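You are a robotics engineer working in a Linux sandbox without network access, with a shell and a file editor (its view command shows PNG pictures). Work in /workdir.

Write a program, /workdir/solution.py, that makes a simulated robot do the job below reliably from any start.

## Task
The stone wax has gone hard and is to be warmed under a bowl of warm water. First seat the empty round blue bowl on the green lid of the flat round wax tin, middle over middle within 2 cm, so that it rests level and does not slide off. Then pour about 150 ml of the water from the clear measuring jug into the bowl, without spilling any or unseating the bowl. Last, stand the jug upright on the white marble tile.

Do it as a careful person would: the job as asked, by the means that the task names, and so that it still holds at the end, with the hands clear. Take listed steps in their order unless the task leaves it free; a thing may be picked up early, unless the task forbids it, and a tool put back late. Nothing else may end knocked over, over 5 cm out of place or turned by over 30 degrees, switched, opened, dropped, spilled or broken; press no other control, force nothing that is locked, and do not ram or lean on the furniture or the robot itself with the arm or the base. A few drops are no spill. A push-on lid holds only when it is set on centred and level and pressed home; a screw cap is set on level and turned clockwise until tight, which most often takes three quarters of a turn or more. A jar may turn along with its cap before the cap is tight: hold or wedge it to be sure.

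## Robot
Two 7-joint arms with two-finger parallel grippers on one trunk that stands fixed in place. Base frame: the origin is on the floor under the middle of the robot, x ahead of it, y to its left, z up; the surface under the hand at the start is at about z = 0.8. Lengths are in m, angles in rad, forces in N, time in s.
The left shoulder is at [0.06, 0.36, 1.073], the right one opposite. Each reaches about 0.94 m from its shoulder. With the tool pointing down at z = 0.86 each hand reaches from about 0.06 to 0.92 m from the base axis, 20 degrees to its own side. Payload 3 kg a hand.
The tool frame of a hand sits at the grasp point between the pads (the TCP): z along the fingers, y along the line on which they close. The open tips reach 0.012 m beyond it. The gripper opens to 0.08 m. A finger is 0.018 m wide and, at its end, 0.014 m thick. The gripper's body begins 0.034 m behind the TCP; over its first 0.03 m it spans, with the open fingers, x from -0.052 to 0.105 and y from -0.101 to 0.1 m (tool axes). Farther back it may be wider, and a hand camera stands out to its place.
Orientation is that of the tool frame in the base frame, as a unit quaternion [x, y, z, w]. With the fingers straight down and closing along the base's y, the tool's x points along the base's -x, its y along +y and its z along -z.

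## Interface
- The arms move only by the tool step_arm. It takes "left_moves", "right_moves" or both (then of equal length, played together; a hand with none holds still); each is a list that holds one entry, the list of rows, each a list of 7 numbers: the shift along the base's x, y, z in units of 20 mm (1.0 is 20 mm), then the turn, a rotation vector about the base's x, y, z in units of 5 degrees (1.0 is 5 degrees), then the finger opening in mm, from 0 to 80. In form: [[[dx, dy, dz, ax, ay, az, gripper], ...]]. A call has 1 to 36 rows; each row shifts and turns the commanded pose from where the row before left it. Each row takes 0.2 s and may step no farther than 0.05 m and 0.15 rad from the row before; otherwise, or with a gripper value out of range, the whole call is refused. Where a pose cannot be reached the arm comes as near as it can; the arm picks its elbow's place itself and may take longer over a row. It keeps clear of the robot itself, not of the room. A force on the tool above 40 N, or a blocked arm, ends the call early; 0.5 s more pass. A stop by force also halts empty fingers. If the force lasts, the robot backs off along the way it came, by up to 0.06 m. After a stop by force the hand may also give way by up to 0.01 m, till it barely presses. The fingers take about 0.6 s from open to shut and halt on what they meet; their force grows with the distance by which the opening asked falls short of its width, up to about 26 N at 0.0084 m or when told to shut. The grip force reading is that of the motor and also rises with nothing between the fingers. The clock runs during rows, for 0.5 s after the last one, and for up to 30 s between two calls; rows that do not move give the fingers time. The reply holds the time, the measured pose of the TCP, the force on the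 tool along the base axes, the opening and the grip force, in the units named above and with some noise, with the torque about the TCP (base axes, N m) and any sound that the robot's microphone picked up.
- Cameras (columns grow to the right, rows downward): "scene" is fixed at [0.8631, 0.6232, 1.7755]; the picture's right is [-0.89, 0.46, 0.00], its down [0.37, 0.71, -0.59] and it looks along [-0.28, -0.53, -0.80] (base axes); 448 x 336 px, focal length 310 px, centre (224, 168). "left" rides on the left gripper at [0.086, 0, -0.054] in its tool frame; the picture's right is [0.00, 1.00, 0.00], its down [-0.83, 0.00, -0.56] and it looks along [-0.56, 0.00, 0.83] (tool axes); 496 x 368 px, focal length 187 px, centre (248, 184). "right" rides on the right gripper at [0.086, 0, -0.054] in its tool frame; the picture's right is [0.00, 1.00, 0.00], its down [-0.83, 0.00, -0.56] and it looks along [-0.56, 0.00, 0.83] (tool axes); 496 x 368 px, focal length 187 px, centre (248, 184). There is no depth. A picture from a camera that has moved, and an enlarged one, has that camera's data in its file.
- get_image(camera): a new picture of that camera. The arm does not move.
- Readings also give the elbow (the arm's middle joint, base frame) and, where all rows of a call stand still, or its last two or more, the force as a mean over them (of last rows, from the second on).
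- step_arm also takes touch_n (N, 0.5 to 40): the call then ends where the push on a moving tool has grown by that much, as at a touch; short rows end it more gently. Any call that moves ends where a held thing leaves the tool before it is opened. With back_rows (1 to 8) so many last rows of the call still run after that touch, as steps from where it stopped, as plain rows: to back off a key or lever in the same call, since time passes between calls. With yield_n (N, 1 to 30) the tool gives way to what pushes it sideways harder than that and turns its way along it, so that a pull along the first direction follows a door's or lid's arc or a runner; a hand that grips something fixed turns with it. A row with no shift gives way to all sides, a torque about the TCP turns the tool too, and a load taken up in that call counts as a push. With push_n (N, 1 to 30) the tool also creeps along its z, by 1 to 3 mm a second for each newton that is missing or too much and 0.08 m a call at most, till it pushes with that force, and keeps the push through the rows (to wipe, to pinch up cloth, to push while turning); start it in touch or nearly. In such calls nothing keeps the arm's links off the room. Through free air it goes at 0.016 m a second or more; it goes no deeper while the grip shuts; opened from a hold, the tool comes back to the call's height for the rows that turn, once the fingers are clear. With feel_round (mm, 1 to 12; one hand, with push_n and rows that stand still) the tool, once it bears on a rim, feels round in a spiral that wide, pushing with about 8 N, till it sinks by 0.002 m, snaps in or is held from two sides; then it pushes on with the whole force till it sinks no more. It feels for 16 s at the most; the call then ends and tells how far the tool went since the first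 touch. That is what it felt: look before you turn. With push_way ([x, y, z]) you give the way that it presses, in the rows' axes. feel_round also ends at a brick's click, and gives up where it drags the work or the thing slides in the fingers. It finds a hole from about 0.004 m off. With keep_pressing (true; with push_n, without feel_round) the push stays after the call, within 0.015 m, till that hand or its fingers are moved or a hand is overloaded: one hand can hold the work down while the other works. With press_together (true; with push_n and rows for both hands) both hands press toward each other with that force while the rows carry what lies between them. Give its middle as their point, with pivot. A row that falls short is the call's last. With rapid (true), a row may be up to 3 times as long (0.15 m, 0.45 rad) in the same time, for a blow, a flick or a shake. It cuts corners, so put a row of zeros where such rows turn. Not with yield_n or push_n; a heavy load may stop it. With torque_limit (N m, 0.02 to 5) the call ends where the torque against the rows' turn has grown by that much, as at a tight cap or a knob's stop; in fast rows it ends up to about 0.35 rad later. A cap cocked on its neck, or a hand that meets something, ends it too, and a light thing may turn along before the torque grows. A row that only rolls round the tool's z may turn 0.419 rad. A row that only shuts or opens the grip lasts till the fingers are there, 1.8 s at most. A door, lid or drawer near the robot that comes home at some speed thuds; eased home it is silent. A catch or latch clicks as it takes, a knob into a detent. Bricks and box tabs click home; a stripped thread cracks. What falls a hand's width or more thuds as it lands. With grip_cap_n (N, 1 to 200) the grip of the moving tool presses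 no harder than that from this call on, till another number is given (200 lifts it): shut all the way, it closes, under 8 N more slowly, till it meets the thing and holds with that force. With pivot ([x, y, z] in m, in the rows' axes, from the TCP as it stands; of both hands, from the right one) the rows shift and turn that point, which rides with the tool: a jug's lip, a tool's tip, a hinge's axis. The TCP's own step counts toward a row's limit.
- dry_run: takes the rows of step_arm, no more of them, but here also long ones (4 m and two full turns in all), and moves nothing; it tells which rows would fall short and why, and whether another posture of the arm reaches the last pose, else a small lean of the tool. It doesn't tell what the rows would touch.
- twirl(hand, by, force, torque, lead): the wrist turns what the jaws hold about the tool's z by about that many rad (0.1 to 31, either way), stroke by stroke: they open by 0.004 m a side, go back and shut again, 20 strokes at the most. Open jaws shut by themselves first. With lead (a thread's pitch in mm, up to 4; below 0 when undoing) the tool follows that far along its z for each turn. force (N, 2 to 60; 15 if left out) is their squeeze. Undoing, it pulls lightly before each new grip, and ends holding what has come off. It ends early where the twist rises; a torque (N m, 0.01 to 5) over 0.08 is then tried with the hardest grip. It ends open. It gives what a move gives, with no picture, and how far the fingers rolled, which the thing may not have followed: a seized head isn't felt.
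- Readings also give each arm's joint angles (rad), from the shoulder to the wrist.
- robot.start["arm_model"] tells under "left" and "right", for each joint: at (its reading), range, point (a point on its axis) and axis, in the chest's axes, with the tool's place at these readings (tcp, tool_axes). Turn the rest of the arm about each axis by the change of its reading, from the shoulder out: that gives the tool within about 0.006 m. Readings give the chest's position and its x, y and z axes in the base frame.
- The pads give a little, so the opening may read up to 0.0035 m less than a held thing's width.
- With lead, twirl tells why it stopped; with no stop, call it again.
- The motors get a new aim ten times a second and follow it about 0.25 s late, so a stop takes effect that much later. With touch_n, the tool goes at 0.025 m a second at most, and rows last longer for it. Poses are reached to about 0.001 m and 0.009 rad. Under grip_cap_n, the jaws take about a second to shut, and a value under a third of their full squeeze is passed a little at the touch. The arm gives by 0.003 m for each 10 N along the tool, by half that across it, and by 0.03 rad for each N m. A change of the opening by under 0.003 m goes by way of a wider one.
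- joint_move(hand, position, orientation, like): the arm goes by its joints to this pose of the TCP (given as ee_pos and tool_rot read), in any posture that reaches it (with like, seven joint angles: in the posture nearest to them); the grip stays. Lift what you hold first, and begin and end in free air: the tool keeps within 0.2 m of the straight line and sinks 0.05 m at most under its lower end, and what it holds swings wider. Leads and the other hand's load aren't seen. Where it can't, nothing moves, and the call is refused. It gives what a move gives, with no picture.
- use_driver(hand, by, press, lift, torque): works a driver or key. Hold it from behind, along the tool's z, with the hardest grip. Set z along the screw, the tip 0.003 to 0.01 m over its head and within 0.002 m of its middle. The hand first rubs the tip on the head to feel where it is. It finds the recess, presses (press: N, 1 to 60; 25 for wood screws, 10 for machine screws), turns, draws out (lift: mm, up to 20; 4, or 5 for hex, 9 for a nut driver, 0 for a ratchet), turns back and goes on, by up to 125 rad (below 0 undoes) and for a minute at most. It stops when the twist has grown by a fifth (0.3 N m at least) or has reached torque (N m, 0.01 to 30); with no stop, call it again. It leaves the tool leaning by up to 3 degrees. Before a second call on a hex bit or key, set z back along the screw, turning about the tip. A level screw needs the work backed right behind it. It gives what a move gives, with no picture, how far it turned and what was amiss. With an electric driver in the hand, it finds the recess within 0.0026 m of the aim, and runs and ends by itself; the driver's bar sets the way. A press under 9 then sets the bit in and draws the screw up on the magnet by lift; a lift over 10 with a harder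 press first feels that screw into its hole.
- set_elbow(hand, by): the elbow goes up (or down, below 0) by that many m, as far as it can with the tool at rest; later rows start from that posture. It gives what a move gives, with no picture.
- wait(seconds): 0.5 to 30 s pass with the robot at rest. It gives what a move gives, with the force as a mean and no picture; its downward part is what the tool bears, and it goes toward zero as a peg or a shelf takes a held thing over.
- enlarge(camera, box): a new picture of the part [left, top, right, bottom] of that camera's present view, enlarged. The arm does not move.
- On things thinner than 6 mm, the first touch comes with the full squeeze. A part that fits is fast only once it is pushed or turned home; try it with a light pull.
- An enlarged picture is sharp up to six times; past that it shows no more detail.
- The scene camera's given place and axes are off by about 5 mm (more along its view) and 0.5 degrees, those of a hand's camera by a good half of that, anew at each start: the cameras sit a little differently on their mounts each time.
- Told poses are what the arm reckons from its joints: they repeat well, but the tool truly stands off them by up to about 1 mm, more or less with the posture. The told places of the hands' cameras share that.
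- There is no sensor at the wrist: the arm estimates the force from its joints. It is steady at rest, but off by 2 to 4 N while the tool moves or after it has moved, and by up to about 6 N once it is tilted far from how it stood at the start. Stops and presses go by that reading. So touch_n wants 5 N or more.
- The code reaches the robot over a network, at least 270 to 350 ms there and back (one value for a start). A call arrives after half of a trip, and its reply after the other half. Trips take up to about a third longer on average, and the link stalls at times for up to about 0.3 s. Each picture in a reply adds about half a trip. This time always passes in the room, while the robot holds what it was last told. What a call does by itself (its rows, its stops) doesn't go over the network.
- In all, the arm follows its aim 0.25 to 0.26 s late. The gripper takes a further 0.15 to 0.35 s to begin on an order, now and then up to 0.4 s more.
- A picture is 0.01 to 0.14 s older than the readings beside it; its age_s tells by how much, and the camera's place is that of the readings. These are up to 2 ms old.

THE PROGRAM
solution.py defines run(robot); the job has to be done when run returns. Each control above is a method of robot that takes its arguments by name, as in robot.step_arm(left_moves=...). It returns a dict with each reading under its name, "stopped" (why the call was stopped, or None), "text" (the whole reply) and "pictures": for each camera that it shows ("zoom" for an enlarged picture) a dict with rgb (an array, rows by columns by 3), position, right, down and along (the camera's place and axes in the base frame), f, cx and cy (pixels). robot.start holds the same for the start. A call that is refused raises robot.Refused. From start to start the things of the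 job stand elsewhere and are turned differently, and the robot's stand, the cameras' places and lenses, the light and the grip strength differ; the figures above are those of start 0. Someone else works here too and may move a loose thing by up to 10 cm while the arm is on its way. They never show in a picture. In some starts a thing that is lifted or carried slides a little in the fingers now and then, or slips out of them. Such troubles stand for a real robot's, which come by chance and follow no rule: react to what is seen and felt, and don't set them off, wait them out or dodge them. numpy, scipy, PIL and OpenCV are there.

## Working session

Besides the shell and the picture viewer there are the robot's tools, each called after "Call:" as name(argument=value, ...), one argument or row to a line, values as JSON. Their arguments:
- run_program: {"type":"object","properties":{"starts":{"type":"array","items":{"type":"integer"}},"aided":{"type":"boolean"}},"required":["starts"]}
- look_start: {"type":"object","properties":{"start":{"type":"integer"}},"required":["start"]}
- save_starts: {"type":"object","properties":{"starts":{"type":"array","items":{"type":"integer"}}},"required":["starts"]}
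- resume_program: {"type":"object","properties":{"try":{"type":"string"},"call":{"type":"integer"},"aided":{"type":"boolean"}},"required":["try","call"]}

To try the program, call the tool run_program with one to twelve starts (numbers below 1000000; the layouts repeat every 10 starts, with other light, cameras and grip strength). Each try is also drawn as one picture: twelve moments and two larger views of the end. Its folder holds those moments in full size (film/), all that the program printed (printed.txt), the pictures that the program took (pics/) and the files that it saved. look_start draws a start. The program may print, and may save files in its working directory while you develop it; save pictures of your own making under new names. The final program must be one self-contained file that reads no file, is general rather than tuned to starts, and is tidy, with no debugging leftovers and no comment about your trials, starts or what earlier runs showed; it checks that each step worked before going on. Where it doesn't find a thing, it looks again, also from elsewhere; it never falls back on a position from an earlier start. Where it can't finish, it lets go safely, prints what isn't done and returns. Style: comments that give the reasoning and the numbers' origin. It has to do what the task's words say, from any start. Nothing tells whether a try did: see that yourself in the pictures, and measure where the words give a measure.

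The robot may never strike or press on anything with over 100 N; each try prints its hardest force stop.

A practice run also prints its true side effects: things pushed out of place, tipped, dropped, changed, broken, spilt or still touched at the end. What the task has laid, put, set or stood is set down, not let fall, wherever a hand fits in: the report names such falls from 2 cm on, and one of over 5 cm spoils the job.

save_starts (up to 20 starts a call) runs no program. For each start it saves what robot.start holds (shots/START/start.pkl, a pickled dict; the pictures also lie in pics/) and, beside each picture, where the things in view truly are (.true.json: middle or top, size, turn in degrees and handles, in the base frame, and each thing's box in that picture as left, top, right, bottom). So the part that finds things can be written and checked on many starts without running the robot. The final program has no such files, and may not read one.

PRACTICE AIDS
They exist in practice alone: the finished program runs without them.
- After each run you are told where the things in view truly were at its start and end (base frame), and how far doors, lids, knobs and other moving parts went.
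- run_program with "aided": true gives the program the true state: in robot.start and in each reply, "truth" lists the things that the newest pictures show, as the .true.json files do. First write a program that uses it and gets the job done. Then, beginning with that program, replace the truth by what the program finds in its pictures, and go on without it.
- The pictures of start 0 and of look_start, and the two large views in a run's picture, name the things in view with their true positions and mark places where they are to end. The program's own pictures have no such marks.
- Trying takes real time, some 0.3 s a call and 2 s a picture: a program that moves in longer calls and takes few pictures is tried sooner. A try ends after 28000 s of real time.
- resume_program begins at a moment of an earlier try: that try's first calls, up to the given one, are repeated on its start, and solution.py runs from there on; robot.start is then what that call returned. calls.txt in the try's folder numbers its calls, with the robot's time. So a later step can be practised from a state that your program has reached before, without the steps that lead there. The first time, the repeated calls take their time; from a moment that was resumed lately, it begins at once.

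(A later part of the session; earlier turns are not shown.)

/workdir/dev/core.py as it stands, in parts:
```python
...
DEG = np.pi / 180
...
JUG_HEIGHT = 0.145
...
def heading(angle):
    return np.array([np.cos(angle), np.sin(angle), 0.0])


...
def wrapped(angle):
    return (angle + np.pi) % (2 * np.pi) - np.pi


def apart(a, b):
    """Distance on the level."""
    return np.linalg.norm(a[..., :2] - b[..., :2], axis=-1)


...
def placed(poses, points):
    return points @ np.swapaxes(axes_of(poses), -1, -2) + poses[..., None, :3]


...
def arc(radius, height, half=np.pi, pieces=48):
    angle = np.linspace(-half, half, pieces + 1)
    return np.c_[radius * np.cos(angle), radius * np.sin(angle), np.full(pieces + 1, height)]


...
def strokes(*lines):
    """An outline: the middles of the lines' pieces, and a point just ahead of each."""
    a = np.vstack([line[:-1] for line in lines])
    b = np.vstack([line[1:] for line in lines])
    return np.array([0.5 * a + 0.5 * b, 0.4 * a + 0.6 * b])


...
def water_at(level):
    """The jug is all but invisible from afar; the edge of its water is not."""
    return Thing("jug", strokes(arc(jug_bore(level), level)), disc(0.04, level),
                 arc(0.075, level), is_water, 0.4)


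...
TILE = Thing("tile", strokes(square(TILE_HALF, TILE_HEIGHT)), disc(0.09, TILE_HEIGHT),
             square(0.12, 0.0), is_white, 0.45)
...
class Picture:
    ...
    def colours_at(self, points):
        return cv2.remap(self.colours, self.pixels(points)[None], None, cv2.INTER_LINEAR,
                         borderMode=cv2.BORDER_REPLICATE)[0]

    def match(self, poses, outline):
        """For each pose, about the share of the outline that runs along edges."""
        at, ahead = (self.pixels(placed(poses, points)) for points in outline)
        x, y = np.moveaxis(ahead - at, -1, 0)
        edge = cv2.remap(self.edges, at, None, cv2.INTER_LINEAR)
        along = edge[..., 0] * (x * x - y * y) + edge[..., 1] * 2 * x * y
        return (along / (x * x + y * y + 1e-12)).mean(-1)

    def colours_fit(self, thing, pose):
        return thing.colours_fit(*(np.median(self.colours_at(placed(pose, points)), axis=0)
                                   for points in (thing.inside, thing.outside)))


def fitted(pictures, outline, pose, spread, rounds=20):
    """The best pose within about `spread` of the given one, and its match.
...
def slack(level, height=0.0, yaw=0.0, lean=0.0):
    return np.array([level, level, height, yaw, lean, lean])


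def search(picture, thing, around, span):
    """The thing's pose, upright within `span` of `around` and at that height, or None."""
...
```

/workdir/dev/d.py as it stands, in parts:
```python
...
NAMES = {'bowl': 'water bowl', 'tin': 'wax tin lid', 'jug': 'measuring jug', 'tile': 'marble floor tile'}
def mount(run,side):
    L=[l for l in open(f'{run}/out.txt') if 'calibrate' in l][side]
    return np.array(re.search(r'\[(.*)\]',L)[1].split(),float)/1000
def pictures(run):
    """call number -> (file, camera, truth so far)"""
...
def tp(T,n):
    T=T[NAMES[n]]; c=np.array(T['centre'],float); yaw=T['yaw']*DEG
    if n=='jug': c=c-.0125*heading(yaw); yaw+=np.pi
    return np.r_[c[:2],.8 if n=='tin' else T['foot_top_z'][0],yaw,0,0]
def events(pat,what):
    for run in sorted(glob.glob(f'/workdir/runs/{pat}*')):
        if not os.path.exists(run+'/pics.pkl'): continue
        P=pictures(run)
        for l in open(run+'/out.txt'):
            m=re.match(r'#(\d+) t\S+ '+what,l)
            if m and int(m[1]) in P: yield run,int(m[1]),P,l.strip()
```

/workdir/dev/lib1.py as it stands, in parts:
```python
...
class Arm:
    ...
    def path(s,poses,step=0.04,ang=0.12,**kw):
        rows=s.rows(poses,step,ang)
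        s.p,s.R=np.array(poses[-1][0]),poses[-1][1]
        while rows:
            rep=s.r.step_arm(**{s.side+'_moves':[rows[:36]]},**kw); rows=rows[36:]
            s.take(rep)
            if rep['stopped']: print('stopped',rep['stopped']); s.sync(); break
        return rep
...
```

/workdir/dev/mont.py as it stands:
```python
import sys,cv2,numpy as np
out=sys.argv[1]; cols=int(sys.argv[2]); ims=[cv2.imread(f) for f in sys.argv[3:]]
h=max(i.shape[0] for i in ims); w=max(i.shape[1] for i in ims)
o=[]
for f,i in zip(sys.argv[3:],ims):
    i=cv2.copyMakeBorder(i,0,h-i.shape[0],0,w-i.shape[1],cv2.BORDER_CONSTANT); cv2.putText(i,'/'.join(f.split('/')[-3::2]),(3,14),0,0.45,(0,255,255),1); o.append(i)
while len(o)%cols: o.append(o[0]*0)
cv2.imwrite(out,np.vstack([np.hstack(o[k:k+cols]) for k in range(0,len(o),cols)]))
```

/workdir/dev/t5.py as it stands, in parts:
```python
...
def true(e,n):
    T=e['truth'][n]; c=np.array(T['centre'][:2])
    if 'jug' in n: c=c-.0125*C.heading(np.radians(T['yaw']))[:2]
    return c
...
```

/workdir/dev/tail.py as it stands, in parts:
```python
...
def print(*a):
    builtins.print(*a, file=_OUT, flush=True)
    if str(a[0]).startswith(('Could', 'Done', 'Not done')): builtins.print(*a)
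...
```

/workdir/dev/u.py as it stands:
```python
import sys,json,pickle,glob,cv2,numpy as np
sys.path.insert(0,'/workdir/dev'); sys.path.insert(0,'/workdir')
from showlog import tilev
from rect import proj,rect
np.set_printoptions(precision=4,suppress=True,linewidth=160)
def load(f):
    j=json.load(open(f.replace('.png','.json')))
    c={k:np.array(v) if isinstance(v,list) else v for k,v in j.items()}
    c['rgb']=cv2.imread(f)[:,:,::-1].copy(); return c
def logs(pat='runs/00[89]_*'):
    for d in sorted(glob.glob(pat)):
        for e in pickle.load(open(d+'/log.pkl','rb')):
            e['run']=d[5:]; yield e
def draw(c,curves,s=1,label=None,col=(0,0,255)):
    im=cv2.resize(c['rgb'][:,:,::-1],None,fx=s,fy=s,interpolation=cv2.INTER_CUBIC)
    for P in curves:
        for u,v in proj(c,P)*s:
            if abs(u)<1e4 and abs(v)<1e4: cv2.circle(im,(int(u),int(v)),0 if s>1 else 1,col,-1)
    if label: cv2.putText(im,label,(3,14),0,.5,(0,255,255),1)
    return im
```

```bash
cd /workdir; grep -v "^   dry" runs/022_start94/out.txt | cut -c1-170 | sed -n '1,45p;95,200p'; echo; grep -v "^   dry" runs/022_start98/out.txt | cut -c1-170 | sed -n '48,90p'
```

```text
#0 t0.0 calibrate [ 1.0732  3.128  -2.3678] (m 0.81)
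#0 t0.0 calibrate [-0.89    2.0702  0.4566] (m 0.77)
#0 t0.0 > find_the_things 
   #1 t1.9 right rows 4 [ 0.5599 -0.2799  1.2195] F [1.8 0.1 1.1] w 0.08 q7 0.152 
#2 t1.9 survey tin [0.7065 0.0027 0.8   ] lean 0.0 | err mm [0.5 2.7 0. ] yaw -39 true tilt 0.0; tile [ 0.903  -0.2224  0.8   ] lean 0.0 | err mm [4.  0.6 0. ] yaw -180 t
   #3 t5.7 left rows 6 [0.5599 0.2804 1.22  ] F [-1.1 -1.   0.3] w 0.08 q7 0.148 
#4 t5.7 survey bowl [0.8425 0.2821 0.8   ] lean 0.0 | err mm [ 1.5 -1.9  0. ] yaw 164 true tilt 0.0 (m 0.87)
#4 t5.7 > seat_the_bowl 
#5 t5.7 glance right tin [0.7069 0.0025 0.8   ] lean 0.0 | err mm [0.9 2.5 0. ] yaw -39 true tilt 0.0 (m 0.86)
   #7 t10.3 right rows 10 [ 0.4889 -0.0764  1.0007] F [-2.6  2.  -1.2] w 0.08 q7 0.525 
#7 t10.3 > take_bowl 
   #8 t15.0 left rows 19 [0.7355 0.2923 0.9367] F [0.  1.3 1.8] w 0.03 q7 -1.543 
#9 t15.0 glance left bowl [0.8018 0.3374 0.8   ] lean 0.0 | err mm [ 0.8 -6.6  0. ] yaw 136 true tilt 0.0 (m 0.63)
#10 t15.0 measure_bowl [0.7905 0.3589 0.7918] lean 14.8 | err mm [ 4.5 -7.1 -8.2] yaw -14 true tilt 0.0 (m 0.60)
   #11 t19.2 left rows 10 [0.6572 0.3379 0.9014] F [-1.2 -1.   3.6] w 0.03 q7 -0.901 
#12 t19.2 glance left bowl [0.798  0.3661 0.7918] lean 0.0 | err mm [12.   0.1 -8.2] yaw 151 true tilt 0.0 (m 0.50)
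#13 t19.2 measure_bowl [0.7882 0.3636 0.8   ] lean 0.0 | err mm [ 2.2 -2.4  0. ] yaw -14 true tilt 0.0 (m 0.82)
   #14 t23.3 left rows 9 [0.6806 0.3627 0.9358] F [-0.2  0.1  0. ] w 0.03 q7 -1.571 
#15 t23.3 glance left bowl [0.7853 0.3648 0.8   ] lean 0.0 | err mm [-0.7 -1.2  0. ] yaw 130 true tilt 0.0 (m 0.79)
#16 t23.3 measure_bowl [0.7877 0.3651 0.8   ] lean 0.0 | err mm [ 1.7 -0.9  0. ] yaw -14 true tilt 0.0 (m 0.81)
#16 t23.3 > pinch left
   #17 t26.2 left rows 3 [0.6876 0.3641 0.9071] F [-0.4 -0.2  1.3] w 0.03 q7 -1.593 
   #18 t29.9 left rows 14 [0.7015 0.3638 0.8535] F [-0.2 -1.4  1.2] w 0.03 q7 -1.593 
   #19 t31.5 left rows 2 [0.7015 0.3638 0.8539] F [ 0.5 -1.4  2.8] w 0.0029 q7 -1.593 
   #20 t33.5 left rows 6 [0.7013 0.3637 0.9034] F [-0.2 -0.3 -1.8] w 0.0027 q7 -1.587 
   #21 t39.1 left rows 24 [0.6268 0.2234 0.9035] F [-0.5 -0.8  1. ] w 0.0027 q7 -2.735 
#22 t39.1 glance right tin [0.7095 0.002  0.8   ] lean 0.0 | err mm [3.5 2.  0. ] yaw -70 true tilt 0.0 (m 0.72)
#23 t39.1 measure_tin [0.706  0.0013 0.8   ] lean 0.0 | err mm [-0.   1.3  0. ] yaw -70 true tilt 0.0 (m 0.89)
Could not seat the bowl: the bowl has slid to the finger tips.
#25 t39.1 > let_go left
   #26 t47.3 left rows 24 [0.7015 0.3639 0.9037] F [-1.5 -1.3 -0.5] w 0.0027 q7 -1.566 
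   #27 t49.7 left rows 26 [0.7015 0.3639 0.8839] F [-0.1  0.5  3.2] w 0.0027 q7 -1.587 stopped in row 7 (left hand): the force on the tool changed by as much as was asked
   #28 t51.0 left rows 20 [0.7018 0.3639 0.8839] F [-0.4  0.   2.1] w 0.0027 q7 -1.585 stopped in row 2 (left hand): the force on the tool changed by as much as was asked
#28 t51.0 > release left
   #29 t52.6 left rows 2 [0.7018 0.3639 0.8839] F [0.5 0.5 1.7] w 0.0296 q7 -1.585 
   #30 t54.8 left rows 7 [0.6848 0.3639 0.9513] F [ 0.5 -0.9  2.3] w 0.0296 q7 -1.578 
   #31 t56.9 left rows 6 [0.6842 0.3637 1.0152] F [ 0.5 -1.   1.2] w 0.0296 q7 -1.574 
#31 t56.9 > let_go right
   #32 t58.3 right rows 3 [ 0.49   -0.0766  1.0151] F [0.  1.1 0.4] w 0.08 q7 0.456 
#32 t58.3 > seat_the_bowl 
#33 t58.3 glance right tin [0.7078 0.0029 0.8   ] lean 0.0 | err mm [1.8 2.9 0. ] yaw -70 true tilt 0.0 (m 0.77)
   #35 t60.8 right rows 3 [ 0.4907 -0.0758  1.0008] F [-0.6  0.8  0.4] w 0.08 q7 0.524 
#35 t60.8 > take_bowl 
   #36 t62.6 left rows 5 [0.6802 0.3646 0.9359] F [0.1 0.5 0.3] w 0.0296 q7 -1.578 
#37 t62.6 glance left bowl [0.7941 0.3643 0.8   ] lean 0.0 | err mm [ 0.1 -1.7  0. ] yaw 133 true tilt 0.0 (m 0.78)
#92 t163.3 > stand_the_jug 
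#93 t163.3 place_on_tile [ 0.903  -0.2224] off 0.000 (m 0.91)
   #94 t165.1 right rows 3 [ 0.7535 -0.2883  0.946 ] F [-0.9  0.3 -0.6] w 0.0029 q7 0.274 
   #95 t169.9 right rows 20 [ 0.8485 -0.2316  0.9454] F [-1.7  0.2 -3.3] w 0.0029 q7 1.491 
#96 t169.9 glance right tile None (m -1.00)
#97 t169.9 glance scene tile None (m -1.00)
Could not stand the jug: the tile cannot be seen under the jug.
#97 t169.9 > let_go left
   #98 t172.8 left rows 3 [0.6231 0.2212 1.1588] F [ 0.2 -0.4  0.5] w 0.08 q7 -1.08 
#98 t172.8 > let_go right
   #99 t178.0 right rows 22 [ 0.7471 -0.2911  0.9464] F [-1.   0.6 -3.3] w 0.0029 q7 0.148 
   #100 t183.3 right rows 22 [ 0.687  -0.3195  0.9459] F [ 0.7 -1.4 -3.2] w 0.0029 q7 -1.093 
   #101 t186.2 right rows 26 [ 0.6882 -0.3201  0.9166] F [-0.4  1.9 -1.8] w 0.0029 q7 -1.093 stopped in row 10 (right hand): the force on the tool changed by as much as w
   #102 t187.4 right rows 18 [ 0.6878 -0.3195  0.9165] F [-0.6  1.2 -2.7] w 0.0029 q7 -1.093 stopped in row 2 (right hand): the force on the tool changed by as much as wa
#102 t187.4 > release right
   #103 t189.1 right rows 2 [ 0.6878 -0.3195  0.9166] F [-0.9  0.4 -1.7] w 0.0298 q7 -1.093 
   #104 t191.3 right rows 7 [ 0.691  -0.3212  0.9866] F [-1.2  0.2  1. ] w 0.0298 q7 -1.098 
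   #105 t193.0 right rows 4 [ 0.6913 -0.321   1.0153] F [-0.6 -1.8  1.6] w 0.0298 q7 -1.098 
#105 t193.0 > stand_the_jug 
#106 t193.0 glance right jug [ 0.6369 -0.3051  0.8   ] lean 0.0 | err mm [-1.8 -5.9  0. ] yaw 95 true tilt 0.0 (m 0.67)
#107 t193.0 glance right tile [ 0.9031 -0.2233  0.8   ] lean 0.0 | err mm [ 4.1 -0.3  0. ] yaw -180 true tilt 0.0 (m 0.76)
#107 t193.0 > take_jug 
   #109 t197.6 right rows 11 [ 0.6335 -0.305   1.0954] F [-1.1 -0.6  1. ] w 0.0298 q7 0.003 
#110 t197.6 glance right jug [ 0.6352 -0.2996  0.8   ] lean 0.0 | err mm [-3.5 -0.4  0. ] yaw -1 true tilt 0.0 (m 0.63)
   #113 t202.0 right rows 10 [ 0.6388 -0.2932  1.0666] F [-1.8  0.1  0.4] w 0.0298 q7 -0.808 
#114 t202.0 glance right jug [ 0.636  -0.3004  0.8   ] lean 0.0 | err mm [-2.7 -1.2  0. ] yaw 47 true tilt 0.0 (m 0.77)
   #117 t207.8 right rows 17 [ 0.6397 -0.3045  1.066 ] F [-0.8 -0.4  2.1] w 0.0298 q7 0.815 
#118 t207.8 glance right jug [ 0.6361 -0.3005  0.8   ] lean 0.0 | err mm [-2.6 -1.3  0. ] yaw -55 true tilt 0.0 (m 0.77)
#119 t207.8 measure_jug [ 0.6353 -0.2997  0.8   ] lean 0.0 | err mm [-3.4 -0.5  0. ] yaw 0 true tilt 0.0 level 0.026 (m 0.57)
   #121 t214.1 right rows 19 [ 0.6923 -0.3189  0.9841] F [0.4 0.4 0.1] w 0.0298 q7 -1.161 
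#122 t214.1 glance right jug [ 0.6368 -0.3002  0.8   ] lean 0.0 | err mm [-1.9 -1.   0. ] yaw 98 true tilt 0.0 (m 0.61)
#122 t214.1 > pinch right
   #123 t216.1 right rows 3 [ 0.691  -0.3189  0.9693] F [-1.7 -2.7 -0.2] w 0.0298 q7 -1.159 
   #124 t219.8 right rows 14 [ 0.6886 -0.3173  0.915 ] F [-0.7 -0.1  1. ] w 0.0298 q7 -1.15 
   #125 t221.4 right rows 2 [ 0.6886 -0.3171  0.9152] F [-1.   1.6  1.5] w 0.0036 q7 -1.147 
#126 t221.4 place_on_tile [ 0.9031 -0.2233] off 0.000 (m 0.61)
   #127 t223.4 right rows 4 [ 0.6889 -0.3173  0.9445] F [-0.2  1.3 -2.3] w 0.0036 q7 -1.15 
   #128 t228.6 right rows 22 [ 0.7686 -0.2752  0.9445] F [ 0.4  0.5 -2.6] w 0.0036 q7 0.164 
   #129 t233.8 right rows 22 [ 0.8479 -0.2332  0.944 ] F [-1.3 -1.9 -2.3] w 0.003 q7 1.484 
#130 t233.8 glance right tile [ 0.9205 -0.2182  0.8   ] lean 0.0 | err mm [21.5  4.8  0. ] yaw 179 true tilt 0.0 (m 0.47)
#130 t233.8 > set_jug_down 
   #131 t237.1 right rows 10 [ 0.8479 -0.2332  0.9254] F [ 0.4  1.  -1.2] w 0.003 q7 1.478 stopped in row 8 (right hand): the force on the tool changed by as much as was 
   #132 t238.4 right rows 5 [ 0.8484 -0.2331  0.925 ] F [-0.7  1.2 -3.5] w 0.003 q7 1.482 stopped in row 3 (right hand): the force on the tool changed by as much as was a
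#132 t238.4 > release right
   #133 t240.0 right rows 2 [ 0.8478 -0.2329  0.9249] F [ 0.4 -1.2  1. ] w 0.03 q7 1.487 
   #134 t242.3 right rows 7 [ 0.8436 -0.2346  0.9949] F [0.9 0.7 1.4] w 0.03 q7 1.496 
#135 t242.3 glance right jug None (m -1.00)
   #141 t249.2 right rows 16 [ 0.776  -0.2731  1.1043] F [0.2 0.2 1.8] w 0.03 q7 -0.045 
#142 t249.2 glance right jug None (m -1.00)
   #147 t254.2 right rows 11 [ 0.8087 -0.2625  1.1039] F [-1.3  0.   1.6] w 0.03 q7 -1.042 
#148 t254.2 glance right jug None (m -1.00)
   #153 t261.1 right rows 20 [ 0.8075 -0.2593  1.1035] F [ 2.7 -0.4  0.5] w 0.03 q7 1.016 
#154 t261.1 glance right jug None (m -1.00)
   #155 t264.6 right rows 10 [ 0.5591 -0.28    1.2193] F [0.7 0.7 1. ] w 0.03 q7 0.152 
#156 t264.6 survey jug [ 0.8938 -0.2255  0.8   ] lean 0.0 | err mm [-6.5 -0.9 -9. ] yaw 145 true tilt 0.0 (m 0.62)
#157 t264.6 glance right tile [ 0.902  -0.2223  0.8   ] lean 0.0 | err mm [3.  0.7 0. ] yaw -180 true tilt 0.0 (m 0.64)
#157 t264.6 > let_go right
   #158 t267.5 right rows 3 [ 0.5595 -0.28    1.2191] F [1.5 0.7 1.1] w 0.03 q7 0.154 
Done: the bowl sits on the tin with about 149 ml, the jug on the tile.
end t 267.5 cpu 10.639383675

Could not pour the water: the jug is not in the hand as it should be.
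#45 t72.1 > let_go left
   #46 t74.7 left rows 3 [0.6321 0.1753 1.1581] F [ 0.4  0.5 -1.3] w 0.0799 q7 -0.991 
#46 t74.7 > let_go right
   #47 t76.4 right rows 4 [ 0.5774 -0.2137  0.9459] F [ 0.3  0.4 -5. ] w 0.0029 q7 -2.602 
   #48 t79.3 right rows 26 [ 0.5785 -0.2136  0.9163] F [-0.2  0.6 -3.8] w 0.0029 q7 -2.574 stopped in row 10 (right hand): the force on the tool changed by as much as was
   #49 t80.7 right rows 18 [ 0.578  -0.2136  0.9164] F [-0.4  1.2 -3.1] w 0.0029 q7 -2.574 stopped in row 3 (right hand): the force on the tool changed by as much as was 
#49 t80.7 > release right
   #50 t82.3 right rows 2 [ 0.5777 -0.2136  0.9163] F [-0.2  0.5  0. ] w 0.0299 q7 -2.59 
   #51 t84.6 right rows 7 [ 0.5778 -0.209   0.9858] F [ 0.1  0.3 -0.3] w 0.0299 q7 -2.611 
   #52 t86.2 right rows 4 [ 0.5779 -0.2086  1.015 ] F [ 0.4  0.5 -0.1] w 0.0299 q7 -2.621 
#52 t86.2 > pour_the_water 
   #54 t88.1 left rows 3 [0.6321 0.1753 1.1581] F [-0.1  0.5 -0.8] w 0.0799 q7 -0.991 
#54 t88.1 > take_jug 
   #56 t94.4 right rows 25 [ 0.5645 -0.269   1.0951] F [ 1.1  0.2 -1. ] w 0.0299 q7 -0.005 
#57 t94.4 glance right jug [ 0.5685 -0.2697  0.8   ] lean 0.0 | err mm [-0.4 -3.2  0. ] yaw -104 true tilt 0.0 (m 0.83)
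#58 t94.4 measure_jug [ 0.5685 -0.2694  0.8   ] lean 0.0 | err mm [-0.4 -2.8  0. ] yaw 1 true tilt 0.0 level 0.042 (m 0.74)
   #60 t102.1 right rows 26 [ 0.5737 -0.2084  0.9836] F [ 0.1  0.7 -0.5] w 0.0299 q7 -2.704 
#61 t102.1 glance right jug [ 0.5681 -0.2684  0.8   ] lean 0.0 | err mm [-0.8 -1.9  0. ] yaw 100 true tilt 0.0 (m 0.77)
#61 t102.1 > pinch right
   #62 t104.4 right rows 3 [ 0.5732 -0.2093  0.969 ] F [ 0.5  0.8 -0.4] w 0.0299 q7 -2.698 
   #63 t108.0 right rows 14 [ 0.5739 -0.2116  0.9139] F [0.2 0.2 0.2] w 0.0299 q7 -2.679 
   #64 t109.6 right rows 2 [ 0.5736 -0.2121  0.9146] F [ 0.6 -0.1 -0.9] w 0.0041 q7 -2.672 
#66 t109.6 water_in_hand [ 0.0007  0.0502 -0.0736] (m 0.82)
   #67 t112.7 right rows 4 [ 0.5736 -0.2115  0.9447] F [ 0.2  0.  -5.1] w 0.0041 q7 -2.695 
   #68 t118.9 right rows 27 [ 0.6686 -0.2725  0.945 ] F [ 0.   1.3 -4.1] w 0.0041 q7 -1.276 
   #69 t125.2 right rows 27 [ 0.7637 -0.3321  0.944 ] F [ 0.4  0.3 -4.9] w 0.0041 q7 0.108 
#71 t125.2 water_in_hand [-0.0009  0.0531 -0.0758] (m 0.81)
#72 t125.2 glance left bowl [ 0.7154 -0.0482  0.832 ] lean 0.0 | err mm [1.4 2.8 1. ] yaw 116 true tilt 0.0 (m 0.84)
#73 t125.2 measure_bowl [ 0.7157 -0.0482  0.832 ] lean 0.0 | err mm [1.7 2.8 1. ] yaw 6 true tilt 0.0 (m 0.93)
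#74 t125.2 pool 0 ml; jug tilt told 0.0 true 1 centre err [ 1.  1. -2.] (m 0.93)
   #75 t134.7 right rows 28 [ 0.802  -0.1532  1.0443] F [-0.5  0.9 -6.5] w 0.0041 q7 0.396 
   #76 t138.6 right rows 15 [ 0.7805 -0.136   1.0519] F [ 0.7  2.  -6.5] w 0.004 q7 0.731 
   #78 t143.7 right rows 7 [ 0.8019 -0.1536  1.045 ] F [-0.1  1.  -5.1] w 0.004 q7 0.407 
#80 t145.0 pool 123 ml; jug tilt told 50.3 true 51 centre err [ 1. -0. -4.] (m 0.92)
   #81 t149.7 right rows 16 [ 0.778  -0.1332  1.0522] F [-0.7  1.5 -4.4] w 0.004 q7 0.771 
   #83 t154.8 right rows 7 [ 0.8019 -0.1533  1.0451] F [-1.1  1.3 -4.9] w 0.004 q7 0.414 
#85 t156.1 pool 149 ml; jug tilt told 50.3 true 51 centre err [ 1. -0. -4.] (m 0.92)
   #86 t163.2 right rows 28 [ 0.764  -0.3322  0.9466] F [-0.3  1.2 -3.5] w 0.004 q7 0.117 
#86 t163.2 > stand_the_jug 
#87 t163.2 place_on_tile [ 0.8063 -0.4458] off 0.000 (m 0.92)
   #88 t165.1 right rows 3 [ 0.7639 -0.3319  0.9467] F [-0.4  1.4 -3.5] w 0.004 q7 0.119 
   #89 t170.8 right rows 24 [ 0.7504 -0.4348  0.9474] F [ 0.7  0.8 -3. ] w 0.004 q7 1.318 
```

```bash
cd /workdir; grep -v "^   dry" runs/022_start98/out.txt | cut -c1-190 | sed -n '36,49p'; python - <<'E'
import sys,os; sys.path.insert(0,'dev')
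from d import *
P=pictures('runs/022_start94'); Q=pictures('runs/022_start98')
fs=[P[n][0] for n in (96,97,130,142,148,156)]+[Q[n][0] for n in sorted(Q) if 40<=n<=45]
print(fs)
os.system('python dev/mont.py /tmp/a.png 3 '+' '.join(fs))
E
```

```text
#31 t47.4 > pour_the_water 
   #33 t53.9 left rows 17 [0.6319 0.1754 1.1585] F [ 0.5 -0.2 -1.3] w 0.0799 q7 -0.99 
#33 t53.9 > take_jug 
   #35 t56.9 right rows 9 [ 0.5667 -0.2708  1.0956] F [-1.8  1.  -1.1] w 0.0305 q7 -0.007 
#36 t56.9 glance right jug [ 0.57   -0.2693  0.8   ] lean 0.0 | err mm [ 6.2 -2.4  0. ] yaw -98 true tilt 0.0 (m 0.83)
#37 t56.9 measure_jug [ 0.5666 -0.2689  0.8   ] lean 0.0 | err mm [ 2.8 -2.   0. ] yaw 1 true tilt 0.0 level 0.035 (m 0.76)
   #39 t64.7 right rows 25 [ 0.5778 -0.21    0.9856] F [-1.8  0.8 -0.1] w 0.0305 q7 -2.611 
#40 t64.7 glance right jug [ 0.5634 -0.2702  0.8   ] lean 0.0 | err mm [-0.4 -3.3  0. ] yaw 98 true tilt 0.0 (m 0.74)
#40 t64.7 > pinch right
   #41 t66.8 right rows 3 [ 0.5777 -0.2106  0.9709] F [-0.2  0.4  0.6] w 0.0305 q7 -2.606 
   #42 t70.4 right rows 14 [ 0.5779 -0.2134  0.9165] F [-0.1  0.2 -0.4] w 0.0305 q7 -2.587 
   #43 t72.1 right rows 2 [ 0.5777 -0.2134  0.9165] F [-0.9  0.9  0.5] w 0.0029 q7 -2.58 
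Could not pour the water: the jug is not in the hand as it should be.
#45 t72.1 > let_go left
['runs/022_start94/pics/119_right.png', 'runs/022_start94/pics/120_scene.png', 'runs/022_start94/pics/158_right.png', 'runs/022_start94/pics/171_right.png', 'runs/022_start94/pics/177_right.png', 'runs/022_start94/pics/186_right.png', 'runs/022_start98/pics/049_right.png', 'runs/022_start98/pics/054_right.png', 'runs/022_start98/pics/055_zoom.png']
```

View /tmp/a.png

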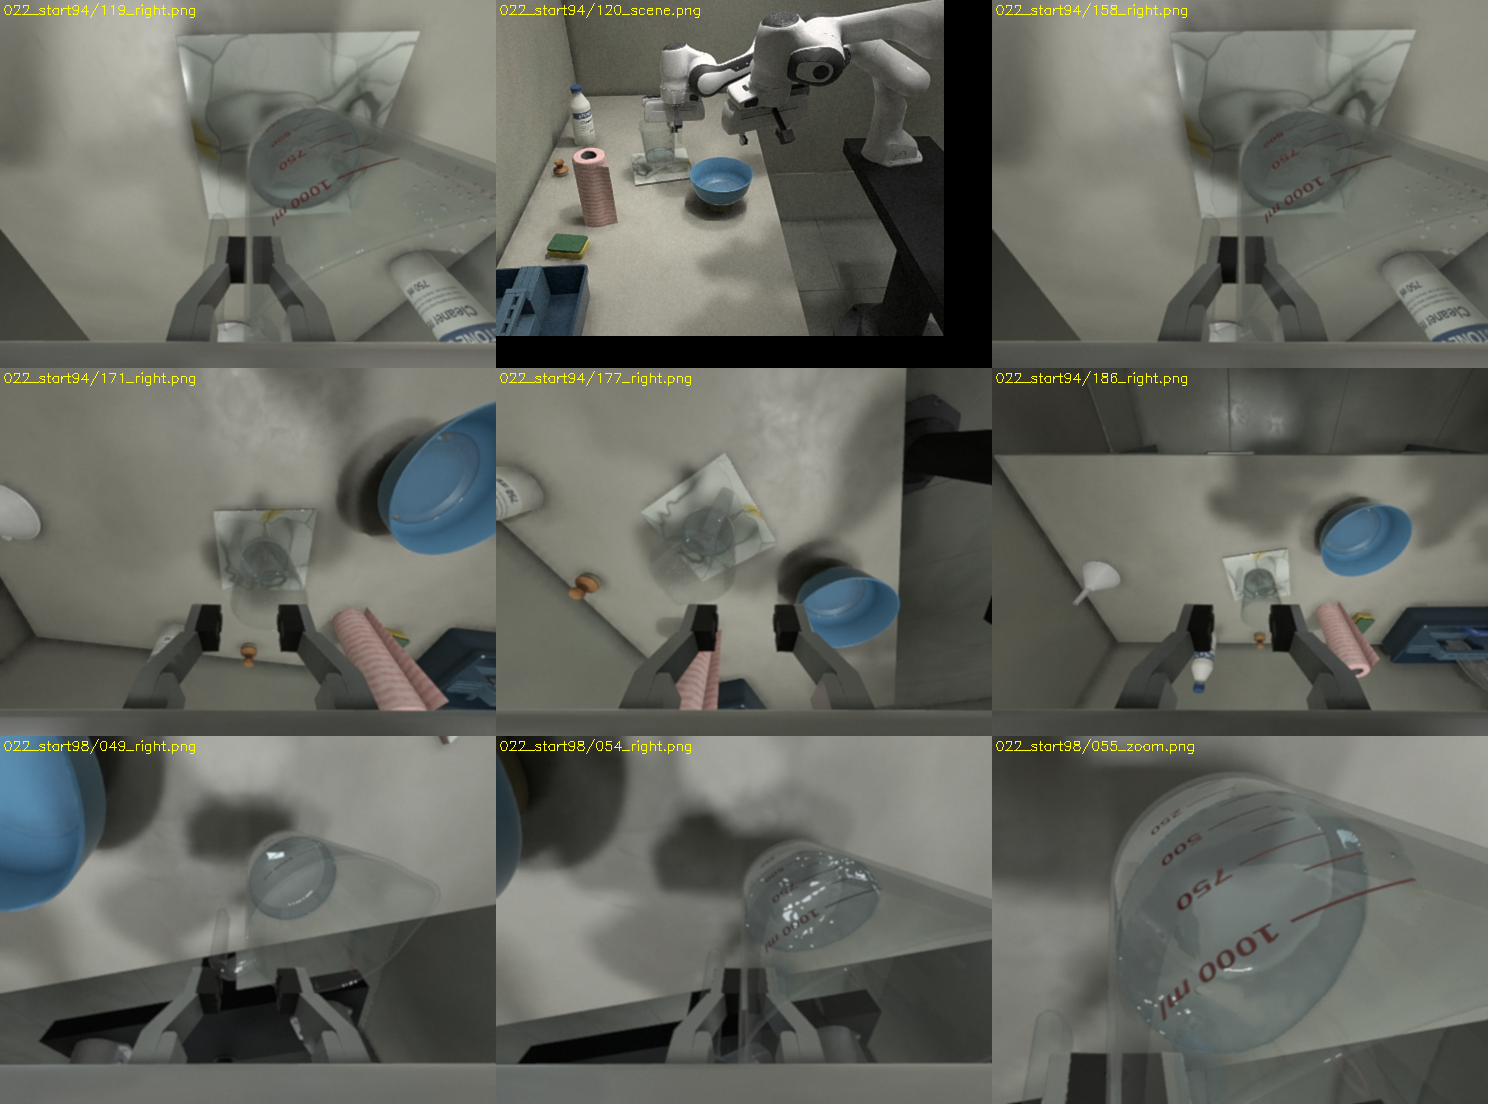

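```bash
cd /workdir; cat > /tmp/t.py <<'E'
import sys; sys.path.insert(0,'/workdir/dev')
from d import *
print('--- tile from right cam')
for run,n,P,l in events('02[012]','glance right tile'):
    f,cam,T=P[n]; pic=Picture(load(f),mount(run,1)); t=tp(T,'tile'); t[2]=.8
    p,m=fitted([pic],TILE.outline,t,slack(.008,0,3*DEG))
    o=[fitted([pic],TILE.outline,t+np.r_[.06*heading(a),0,0,0],slack(.012,0,3*DEG),6)[1] for a in np.arange(8)*np.pi/4]
    print(run[-11:],n,l.split()[-1],f'at truth {m:.2f}',pic.colours_fit(TILE,p),'displaced',np.round(max(o),2), 'eye z',pic.eye[2].round(2))
print('--- tile from left cam at pour')
for run,n,P,l in events('02[012]','glance left bowl'):
    f,cam,T=P[n]; pic=Picture(load(f),mount(run,0)); t=tp(T,'tile'); t[2]=.8
    if pic.eye[2]<1.12: continue
    r=search(pic,TILE,t+np.r_[.03,.02,0,0,0,0],.14)
    print(run[-11:],n,None if r is None else (np.round((r-t)[:2]*1000),pic.match(r[None],TILE.outline).round(2)))
print('--- jug at the end')
for run,n,P,l in events('02[012]','glance right jug'):
    f,cam,T=P[n]; pic=Picture(load(f),mount(run,1)); t=tp(T,'jug')
    if t[2]<.805: continue
    th=water_at(.024)
    p,m=fitted([pic],th.outline,t,slack(.008,0))
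    a,b=(np.median(pic.colours_at(placed(p,q)),axis=0) for q in (th.inside,th.outside))
    rim=strokes(arc(0.0592, JUG_HEIGHT, pieces=72)); p2,m2=fitted([pic],rim,t,slack(.008,0.003))
    print(run[-11:],n,l.split()[-1],f'at truth {m:.2f}',pic.colours_fit(th,p),np.round(a-b,3),'eye z',pic.eye[2].round(2),f'rim {m2:.2f}')
E
python /tmp/t.py
```

```text
--- tile from right cam
022_start90 68 0.48) at truth 0.73 False displaced 0.29 eye z 1.0
022_start90 79 0.78) at truth 0.78 True displaced 0.4 eye z 1.17
022_start92 68 0.63) at truth 0.63 True displaced 0.3 eye z 1.01
022_start92 74 0.69) at truth 0.69 True displaced 0.34 eye z 1.06
022_start93 69 0.68) at truth 0.68 True displaced 0.32 eye z 1.0
022_start93 75 0.71) at truth 0.71 True displaced 0.31 eye z 1.05
022_start94 96 -1.00) at truth 0.68 True displaced 0.35 eye z 1.0
022_start94 107 0.76) at truth 0.76 True displaced 0.37 eye z 1.07
022_start94 130 0.47) at truth 0.68 True displaced 0.35 eye z 1.0
022_start94 157 0.64) at truth 0.64 True displaced 0.33 eye z 1.27
022_start95 70 0.60) at truth 0.60 True displaced 0.29 eye z 1.0
022_start95 81 0.73) at truth 0.73 True displaced 0.36 eye z 1.16
022_start96 100 0.65) at truth 0.65 True displaced 0.16 eye z 1.0
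022_start96 113 0.66) at truth 0.66 True displaced 0.24 eye z 1.17
022_start97 68 0.59) at truth 0.54 True displaced 0.35 eye z 1.0
022_start97 81 0.67) at truth 0.67 True displaced 0.28 eye z 1.16
022_start98 90 0.75) at truth 0.75 True displaced 0.4 eye z 1.01
022_start98 96 0.71) at truth 0.71 True displaced 0.39 eye z 1.05
022_start99 64 0.78) at truth 0.79 True displaced 0.3 eye z 1.01
022_start99 70 0.77) at truth 0.77 True displaced 0.31 eye z 1.05
--- tile from left cam at pour
021_start49 17 None
021_start49 39 None
021_start49 42 None
021_start49 46 None
021_start49 93 (array([ 4., -6.]), array([0.51], dtype=float32))
021_start81 50 (array([1., 2.]), array([0.55], dtype=float32))
022_start90 50 None
022_start92 50 (array([ 11., -11.]), array([0.48], dtype=float32))
022_start93 50 (array([ 6., -5.]), array([0.52], dtype=float32))
022_start94 78 None
022_start95 52 None
022_start96 50 (array([14., -6.]), array([0.45], dtype=float32))
022_start96 85 None
022_start97 50 (array([  7., -11.]), array([0.55], dtype=float32))
022_start98 72 None
022_start99 51 (array([0., 1.]), array([0.48], dtype=float32))
--- jug at the end
022_start90 73 -1.00) at truth 0.71 False [-0.284 -0.292 -0.249] eye z 1.05 rim 0.23
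022_start90 78 0.68) at truth 0.68 False [-0.38  -0.371 -0.364] eye z 1.17 rim 0.31
022_start92 73 0.66) at truth 0.65 True [-0.343 -0.323 -0.275] eye z 1.06 rim 0.24
022_start93 74 0.68) at truth 0.68 True [-0.373 -0.335 -0.321] eye z 1.05 rim 0.15
022_start94 135 -1.00) at truth 0.70 False [-0.267 -0.271 -0.238] eye z 1.05 rim 0.29
022_start94 142 -1.00) at truth 0.56 True [-0.165 -0.149 -0.129] eye z 1.17 rim 0.28
022_start94 148 -1.00) at truth 0.53 True [-0.248 -0.236 -0.205] eye z 1.17 rim 0.38
022_start94 154 -1.00) at truth 0.61 True [-0.189 -0.165 -0.152] eye z 1.17 rim 0.35
022_start95 75 -1.00) at truth 0.68 False [-0.202 -0.211 -0.167] eye z 1.05 rim 0.21
022_start95 80 0.67) at truth 0.67 False [-0.303 -0.292 -0.248] eye z 1.16 rim 0.17
022_start96 105 -1.00) at truth 0.67 False [-0.275 -0.271 -0.234] eye z 1.05 rim 0.22
022_start96 112 0.69) at truth 0.70 True [-0.172 -0.156 -0.13 ] eye z 1.17 rim 0.13
022_start97 73 -1.00) at truth 0.64 False [-0.244 -0.242 -0.197] eye z 1.05 rim 0.26
022_start97 80 0.57) at truth 0.57 True [-0.202 -0.175 -0.156] eye z 1.16 rim 0.34
022_start98 95 0.54) at truth 0.76 False [-0.343 -0.34  -0.279] eye z 1.05 rim 0.27
022_start99 69 0.75) at truth 0.77 False [-0.286 -0.29  -0.251] eye z 1.05 rim 0.30
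```

```bash
cd /workdir; python - <<'E'
import sys,json,glob; sys.path.insert(0,'dev')
from d import *
for s in range(10):
    T={}
    for f in glob.glob(f'shots/{s}/pics/*.true.json')+glob.glob(f'shots/{s}/*.true.json'):
        j=json.load(open(f)); j=j if isinstance(j,list) else j.get('things',j)
        for x in j: T[x['name']]=x
    print(s,' | '.join(f"{n} {tp(T,n)[0]:.2f} {tp(T,n)[1]:.2f} {wrapped(tp(T,n)[3])/DEG:4.0f}" for n in NAMES if NAMES[n] in T))
    print('     ',' ; '.join(f"{k[:12]} {v['centre'][0]:.2f},{v['centre'][1]:.2f},h{v['foot_top_z'][1]-.8:.2f}" for k,v in T.items() if k not in NAMES.values() and 'centre' in v and 'foot_top_z' in v and k!='wax tin'))
# did anything but the bowl ever move by itself?
for run in sorted(glob.glob('runs/0*')):
    try: P=pickle.load(open(run+'/pics.pkl','rb'))
    except: continue
    seq={}
    for n,k,pos,t in P:
        for nm in ('wax tin lid','marble floor tile','measuring jug','water bowl'):
            if nm in t: seq.setdefault(nm,[]).append((n,np.array(t[nm]['centre'])))
    o=[]
    for nm,L in seq.items():
        for (n0,a),(n1,b) in zip(L,L[1:]):
            if apart(a,b)>.02 and abs(a[2]-b[2])<.002 and abs(b[2]-L[0][1][2])<.002: o.append(f'{nm} #{n0}-{n1} {apart(a,b):.3f}')
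    if o: print(run,o)
E
```

```text
0 bowl 0.68 0.43   85 | tin 0.65 0.05  -90 | jug 0.61 -0.45  161 | tile 0.82 -0.17  153
      
1 bowl 0.66 0.45   10 | tin 0.65 0.12  -90 | jug 0.51 -0.34  138 | tile 0.82 -0.37   99
      stone wax ti 0.65,0.12,h0.03
2 bowl 0.75 0.37  124 | tin 0.71 0.00  -90 | jug 0.61 -0.31   99 | tile 0.89 -0.39  -31
      
3 bowl 0.83 0.35 -124 | tin 0.70 -0.05  -90 | jug 0.55 -0.45  152 | tile 0.93 -0.32  163
      
4 bowl 0.84 0.28   16 | tin 0.71 0.00  -90 | jug 0.64 -0.30 -174 | tile 0.90 -0.22 -170
      stone wax ti 0.71,0.00,h0.03
5 bowl 0.55 0.30  170 | tin 0.65 -0.13  -90 | jug 0.52 -0.53   28 | tile 0.84 -0.50  -77
      stone wax ti 0.65,-0.13,h0.03 ; started roll 0.97,0.05,h0.22
6 bowl 0.69 0.37   35 | tin 0.73 0.00  -90 | jug 0.60 -0.47  109 | tile 0.94 -0.20   68
      
7 bowl 0.72 0.27  120 | tin 0.66 0.05  -90 | jug 0.63 -0.35 -161 | tile 0.90 -0.29  139
      stone wax ti 0.66,0.05,h0.03
8 bowl 0.71 0.17   48 | tin 0.71 -0.05  -90 | jug 0.56 -0.27  -72 | tile 0.80 -0.44  -47
      stone wax ti 0.71,-0.05,h0.03
9 bowl 0.79 0.46  165 | tin 0.69 0.00  -90 | jug 0.61 -0.18  -85 | tile 0.89 -0.17  152
      
runs/017_start60 ['water bowl #26-30 0.066']
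runs/017_start61 ['water bowl #10-25 0.042']
runs/017_start62 ['water bowl #115-125 0.021']
runs/017_start63 ['water bowl #112-126 0.109', 'water bowl #134-148 0.023']
runs/017_start64 ['water bowl #31-39 0.083']
runs/018_start71 ['water bowl #10-20 0.075', 'water bowl #20-24 0.064']
runs/018_start78 ['water bowl #10-18 0.095']
runs/019_start70 ['water bowl #10-16 0.095']
runs/021_start49 ['water bowl #5-9 0.083', 'water bowl #21-31 0.232']
runs/022_start94 ['water bowl #5-9 0.072', 'water bowl #9-10 0.027']
runs/022_start95 ['water bowl #5-9 0.055']
```

```bash
cd /workdir; python - <<'E'
import sys,json,glob; sys.path.insert(0,'dev')
from d import *
seen={}
for run in sorted(glob.glob('runs/0[12]*')):
    try: P=pickle.load(open(run+'/pics.pkl','rb'))
    except: continue
    s=int(run.split('start')[1])%10
    for n,k,pos,t in P:
        for nm,x in t.items():
            if nm not in NAMES.values() and nm!='wax tin': seen.setdefault(s,{})[nm]=x
for s in sorted(seen):
    print(s,' ; '.join(f"{k[:14]} {v['centre'][0]:.2f},{v['centre'][1]:.2f},h{v.get('foot_top_z',[0,.8])[1]-.8:.2f}" for k,v in seen[s].items() if 'centre' in v))
E
ls shots | head -40; cat dev/nopour.py dev/dump.py dev/total.py
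```

```text
0 stone wax tin 0.65,0.05,h0.03 ; left bench dra 0.69,0.26,h0.00 ; wipe on the ro 1.00,0.09,h0.00 ; started roll o 1.02,0.10,h0.22 ; right bench dr 0.69,-0.26,h0.00 ; funnel 0.85,-0.70,h0.12 ; stone cleaner  1.15,-0.37,h0.22 ; refill bottle  1.15,-0.37,h0.23 ; wax applicator 1.19,-0.15,h0.05 ; scrubbing brus 1.04,0.64,h0.09
1 stone wax tin 0.65,0.12,h0.03 ; left bench dra 0.64,0.21,h0.00 ; wipe on the ro 0.98,0.07,h0.00 ; started roll o 0.97,0.05,h0.22 ; sponge 1.03,0.19,h0.00 ; right bench dr 0.64,-0.31,h0.00 ; stone cleaner  1.10,-0.42,h0.22 ; refill bottle  1.10,-0.42,h0.23 ; funnel 0.80,-0.75,h0.12 ; wax applicator 1.14,-0.20,h0.05
2 stone wax tin 0.71,0.00,h0.03 ; left bench dra 0.74,0.21,h0.00 ; wipe on the ro 1.08,0.07,h0.00 ; started roll o 1.07,0.05,h0.22 ; right bench dr 0.74,-0.31,h0.00 ; stone cleaner  1.20,-0.42,h0.22 ; refill bottle  1.20,-0.42,h0.23 ; funnel 0.90,-0.75,h0.12
3 stone wax tin 0.70,-0.05,h0.03 ; sponge 1.08,0.19,h0.00 ; scrubbing brus 1.04,0.59,h0.09 ; wipe on the ro 1.03,0.07,h0.00 ; started roll o 1.02,0.05,h0.22 ; blue caddy 1.11,0.52,h0.13 ; left bench dra 0.69,0.21,h0.00 ; right bench dr 0.69,-0.31,h0.00 ; funnel 0.85,-0.75,h0.12 ; stone cleaner  1.15,-0.42,h0.22 ; refill bottle  1.15,-0.42,h0.23 ; wax applicator 1.19,-0.20,h0.05
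4 left bench dra 0.74,0.21,h0.00 ; stone wax tin 0.71,0.00,h0.03 ; wipe on the ro 1.05,0.04,h0.00 ; started roll o 1.07,0.05,h0.22 ; sponge 1.13,0.19,h0.00 ; scrubbing brus 1.09,0.59,h0.09 ; right bench dr 0.74,-0.31,h0.00 ; stone cleaner  1.20,-0.42,h0.22 ; refill bottle  1.20,-0.42,h0.23 ; wax applicator 1.24,-0.20,h0.05
5 stone wax tin 0.65,-0.13,h0.03 ; left bench dra 0.64,0.21,h0.00 ; wipe on the ro 0.98,0.07,h0.00 ; right bench dr 0.64,-0.31,h0.00 ; started roll o 0.97,0.05,h0.22 ; funnel 0.80,-0.75,h0.12 ; stone cleaner  1.10,-0.42,h0.22 ; refill bottle  1.10,-0.42,h0.23
6 stone wax tin 0.73,0.00,h0.03 ; wipe on the ro 0.98,0.07,h0.00 ; started roll o 0.97,0.05,h0.22 ; left bench dra 0.64,0.21,h0.00 ; sponge 1.03,0.19,h0.00 ; funnel 0.80,-0.75,h0.12 ; stone cleaner  1.10,-0.42,h0.22 ; refill bottle  1.10,-0.42,h0.23 ; wax applicator 1.14,-0.20,h0.05
7 stone wax tin 0.66,0.05,h0.03 ; left bench dra 0.74,0.26,h0.00 ; wipe on the ro 1.05,0.09,h0.00 ; started roll o 1.07,0.10,h0.22 ; funnel 0.90,-0.70,h0.12 ; stone cleaner  1.20,-0.37,h0.22 ; refill bottle  1.20,-0.37,h0.23 ; wax applicator 1.24,-0.15,h0.05
8 stone wax tin 0.71,-0.05,h0.03 ; wipe on the ro 0.95,-0.01,h0.00 ; started roll o 0.97,0.00,h0.22 ; sponge 1.03,0.14,h0.00 ; left bench dra 0.64,0.16,h0.00 ; scrubbing brus 0.99,0.54,h0.09 ; blue caddy 1.06,0.47,h0.13 ; stone cleaner  1.10,-0.47,h0.22 ; refill bottle  1.10,-0.47,h0.23 ; wax applicator 1.14,-0.25,h0.05 ; funnel 0.80,-0.80,h0.12 ; right bench dr 0.64,-0.36,h0.00
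9 stone wax tin 0.69,0.00,h0.03 ; scrubbing brus 0.99,0.59,h0.09 ; blue caddy 1.06,0.52,h0.13 ; sponge 1.03,0.19,h0.00 ; left bench dra 0.64,0.21,h0.00 ; wipe on the ro 0.98,0.07,h0.00 ; started roll o 0.97,0.05,h0.22 ; stone cleaner  1.10,-0.42,h0.22 ; refill bottle  1.10,-0.42,h0.23 ; wax applicator 1.14,-0.20,h0.05 ; green-collared 1.14,0.58,h0.00 ; white spray he 1.14,0.61,h0.30 ; green-collared 1.14,0.61,h0.25
0
1
10
11
12
13
14
15
16
17
18
19
2
3
4
5
6
7
8
9
_ttl = tilt_that_leaves
def tilt_that_leaves(ml): return 50 * DEG
def pool(self):
    LAST['k'] += 1; return [0, 115, 150][LAST['k']]
Job.pool = pool
_ptw = Job.pour_the_water
def pour_the_water(self):
    LAST['k'] = -1; _ptw(self); self.level = .042
Job.pour_the_water = pour_the_water
def _dump(self):
    hand = self.right
    jug = chained(hand.pose, inverse(self.jug_grip))
    self.left.close_up(raised(jug, .07), .1); hand.picture(); hand.close_up(raised(jug, .03), .075)
    b = np.array([.62, -.42, .82, 0, 0, 0])
    hand.move(*self.holding([pouring(b, t * DEG) for t in (0, 20, 45)], self.jug_grip))
    lip = chained(pouring(b, 70 * DEG), pose_at(JUG_LIP))
    hand.go(self.holding([chained(pose_at(lip, 140 * DEG, t * DEG, 140 * DEG), pose_at(-JUG_LIP)) for t in (70, 85, 108)], self.jug_grip), FREE)
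    self.robot.wait(seconds=1.5)
    self.to_do[:] = [self.to_do[0]]
_dump.__name__ = 'stand_the_jug'
Job.stand_the_jug = _dump
_lg = Hand.let_go
Hand.let_go = lambda s: None if np.hypot(*s.pose[4:]) > 1 else _lg(s)
def HOOK(robot):
    job = Job(robot); job.find_the_things(); job.known['bowl'] = np.array([.7, .4, .8, 0, 0, 0])
    job.take_jug(POURING_PINCHES, [])
    job.water_in_hand(placed(inverse(job.jug_grip), job.level * UP)[0], slack(0.012, 0.01))
    job.right.move(raised(job.right.pose, .04)); job.stand_the_jug()
```

```bash
cd /workdir; python dev/mont.py /tmp/a.png 4 shots/{0,1,2,3,4,5,6,7,8,9}/pics/*scene.png
```

```text
(no output)
```

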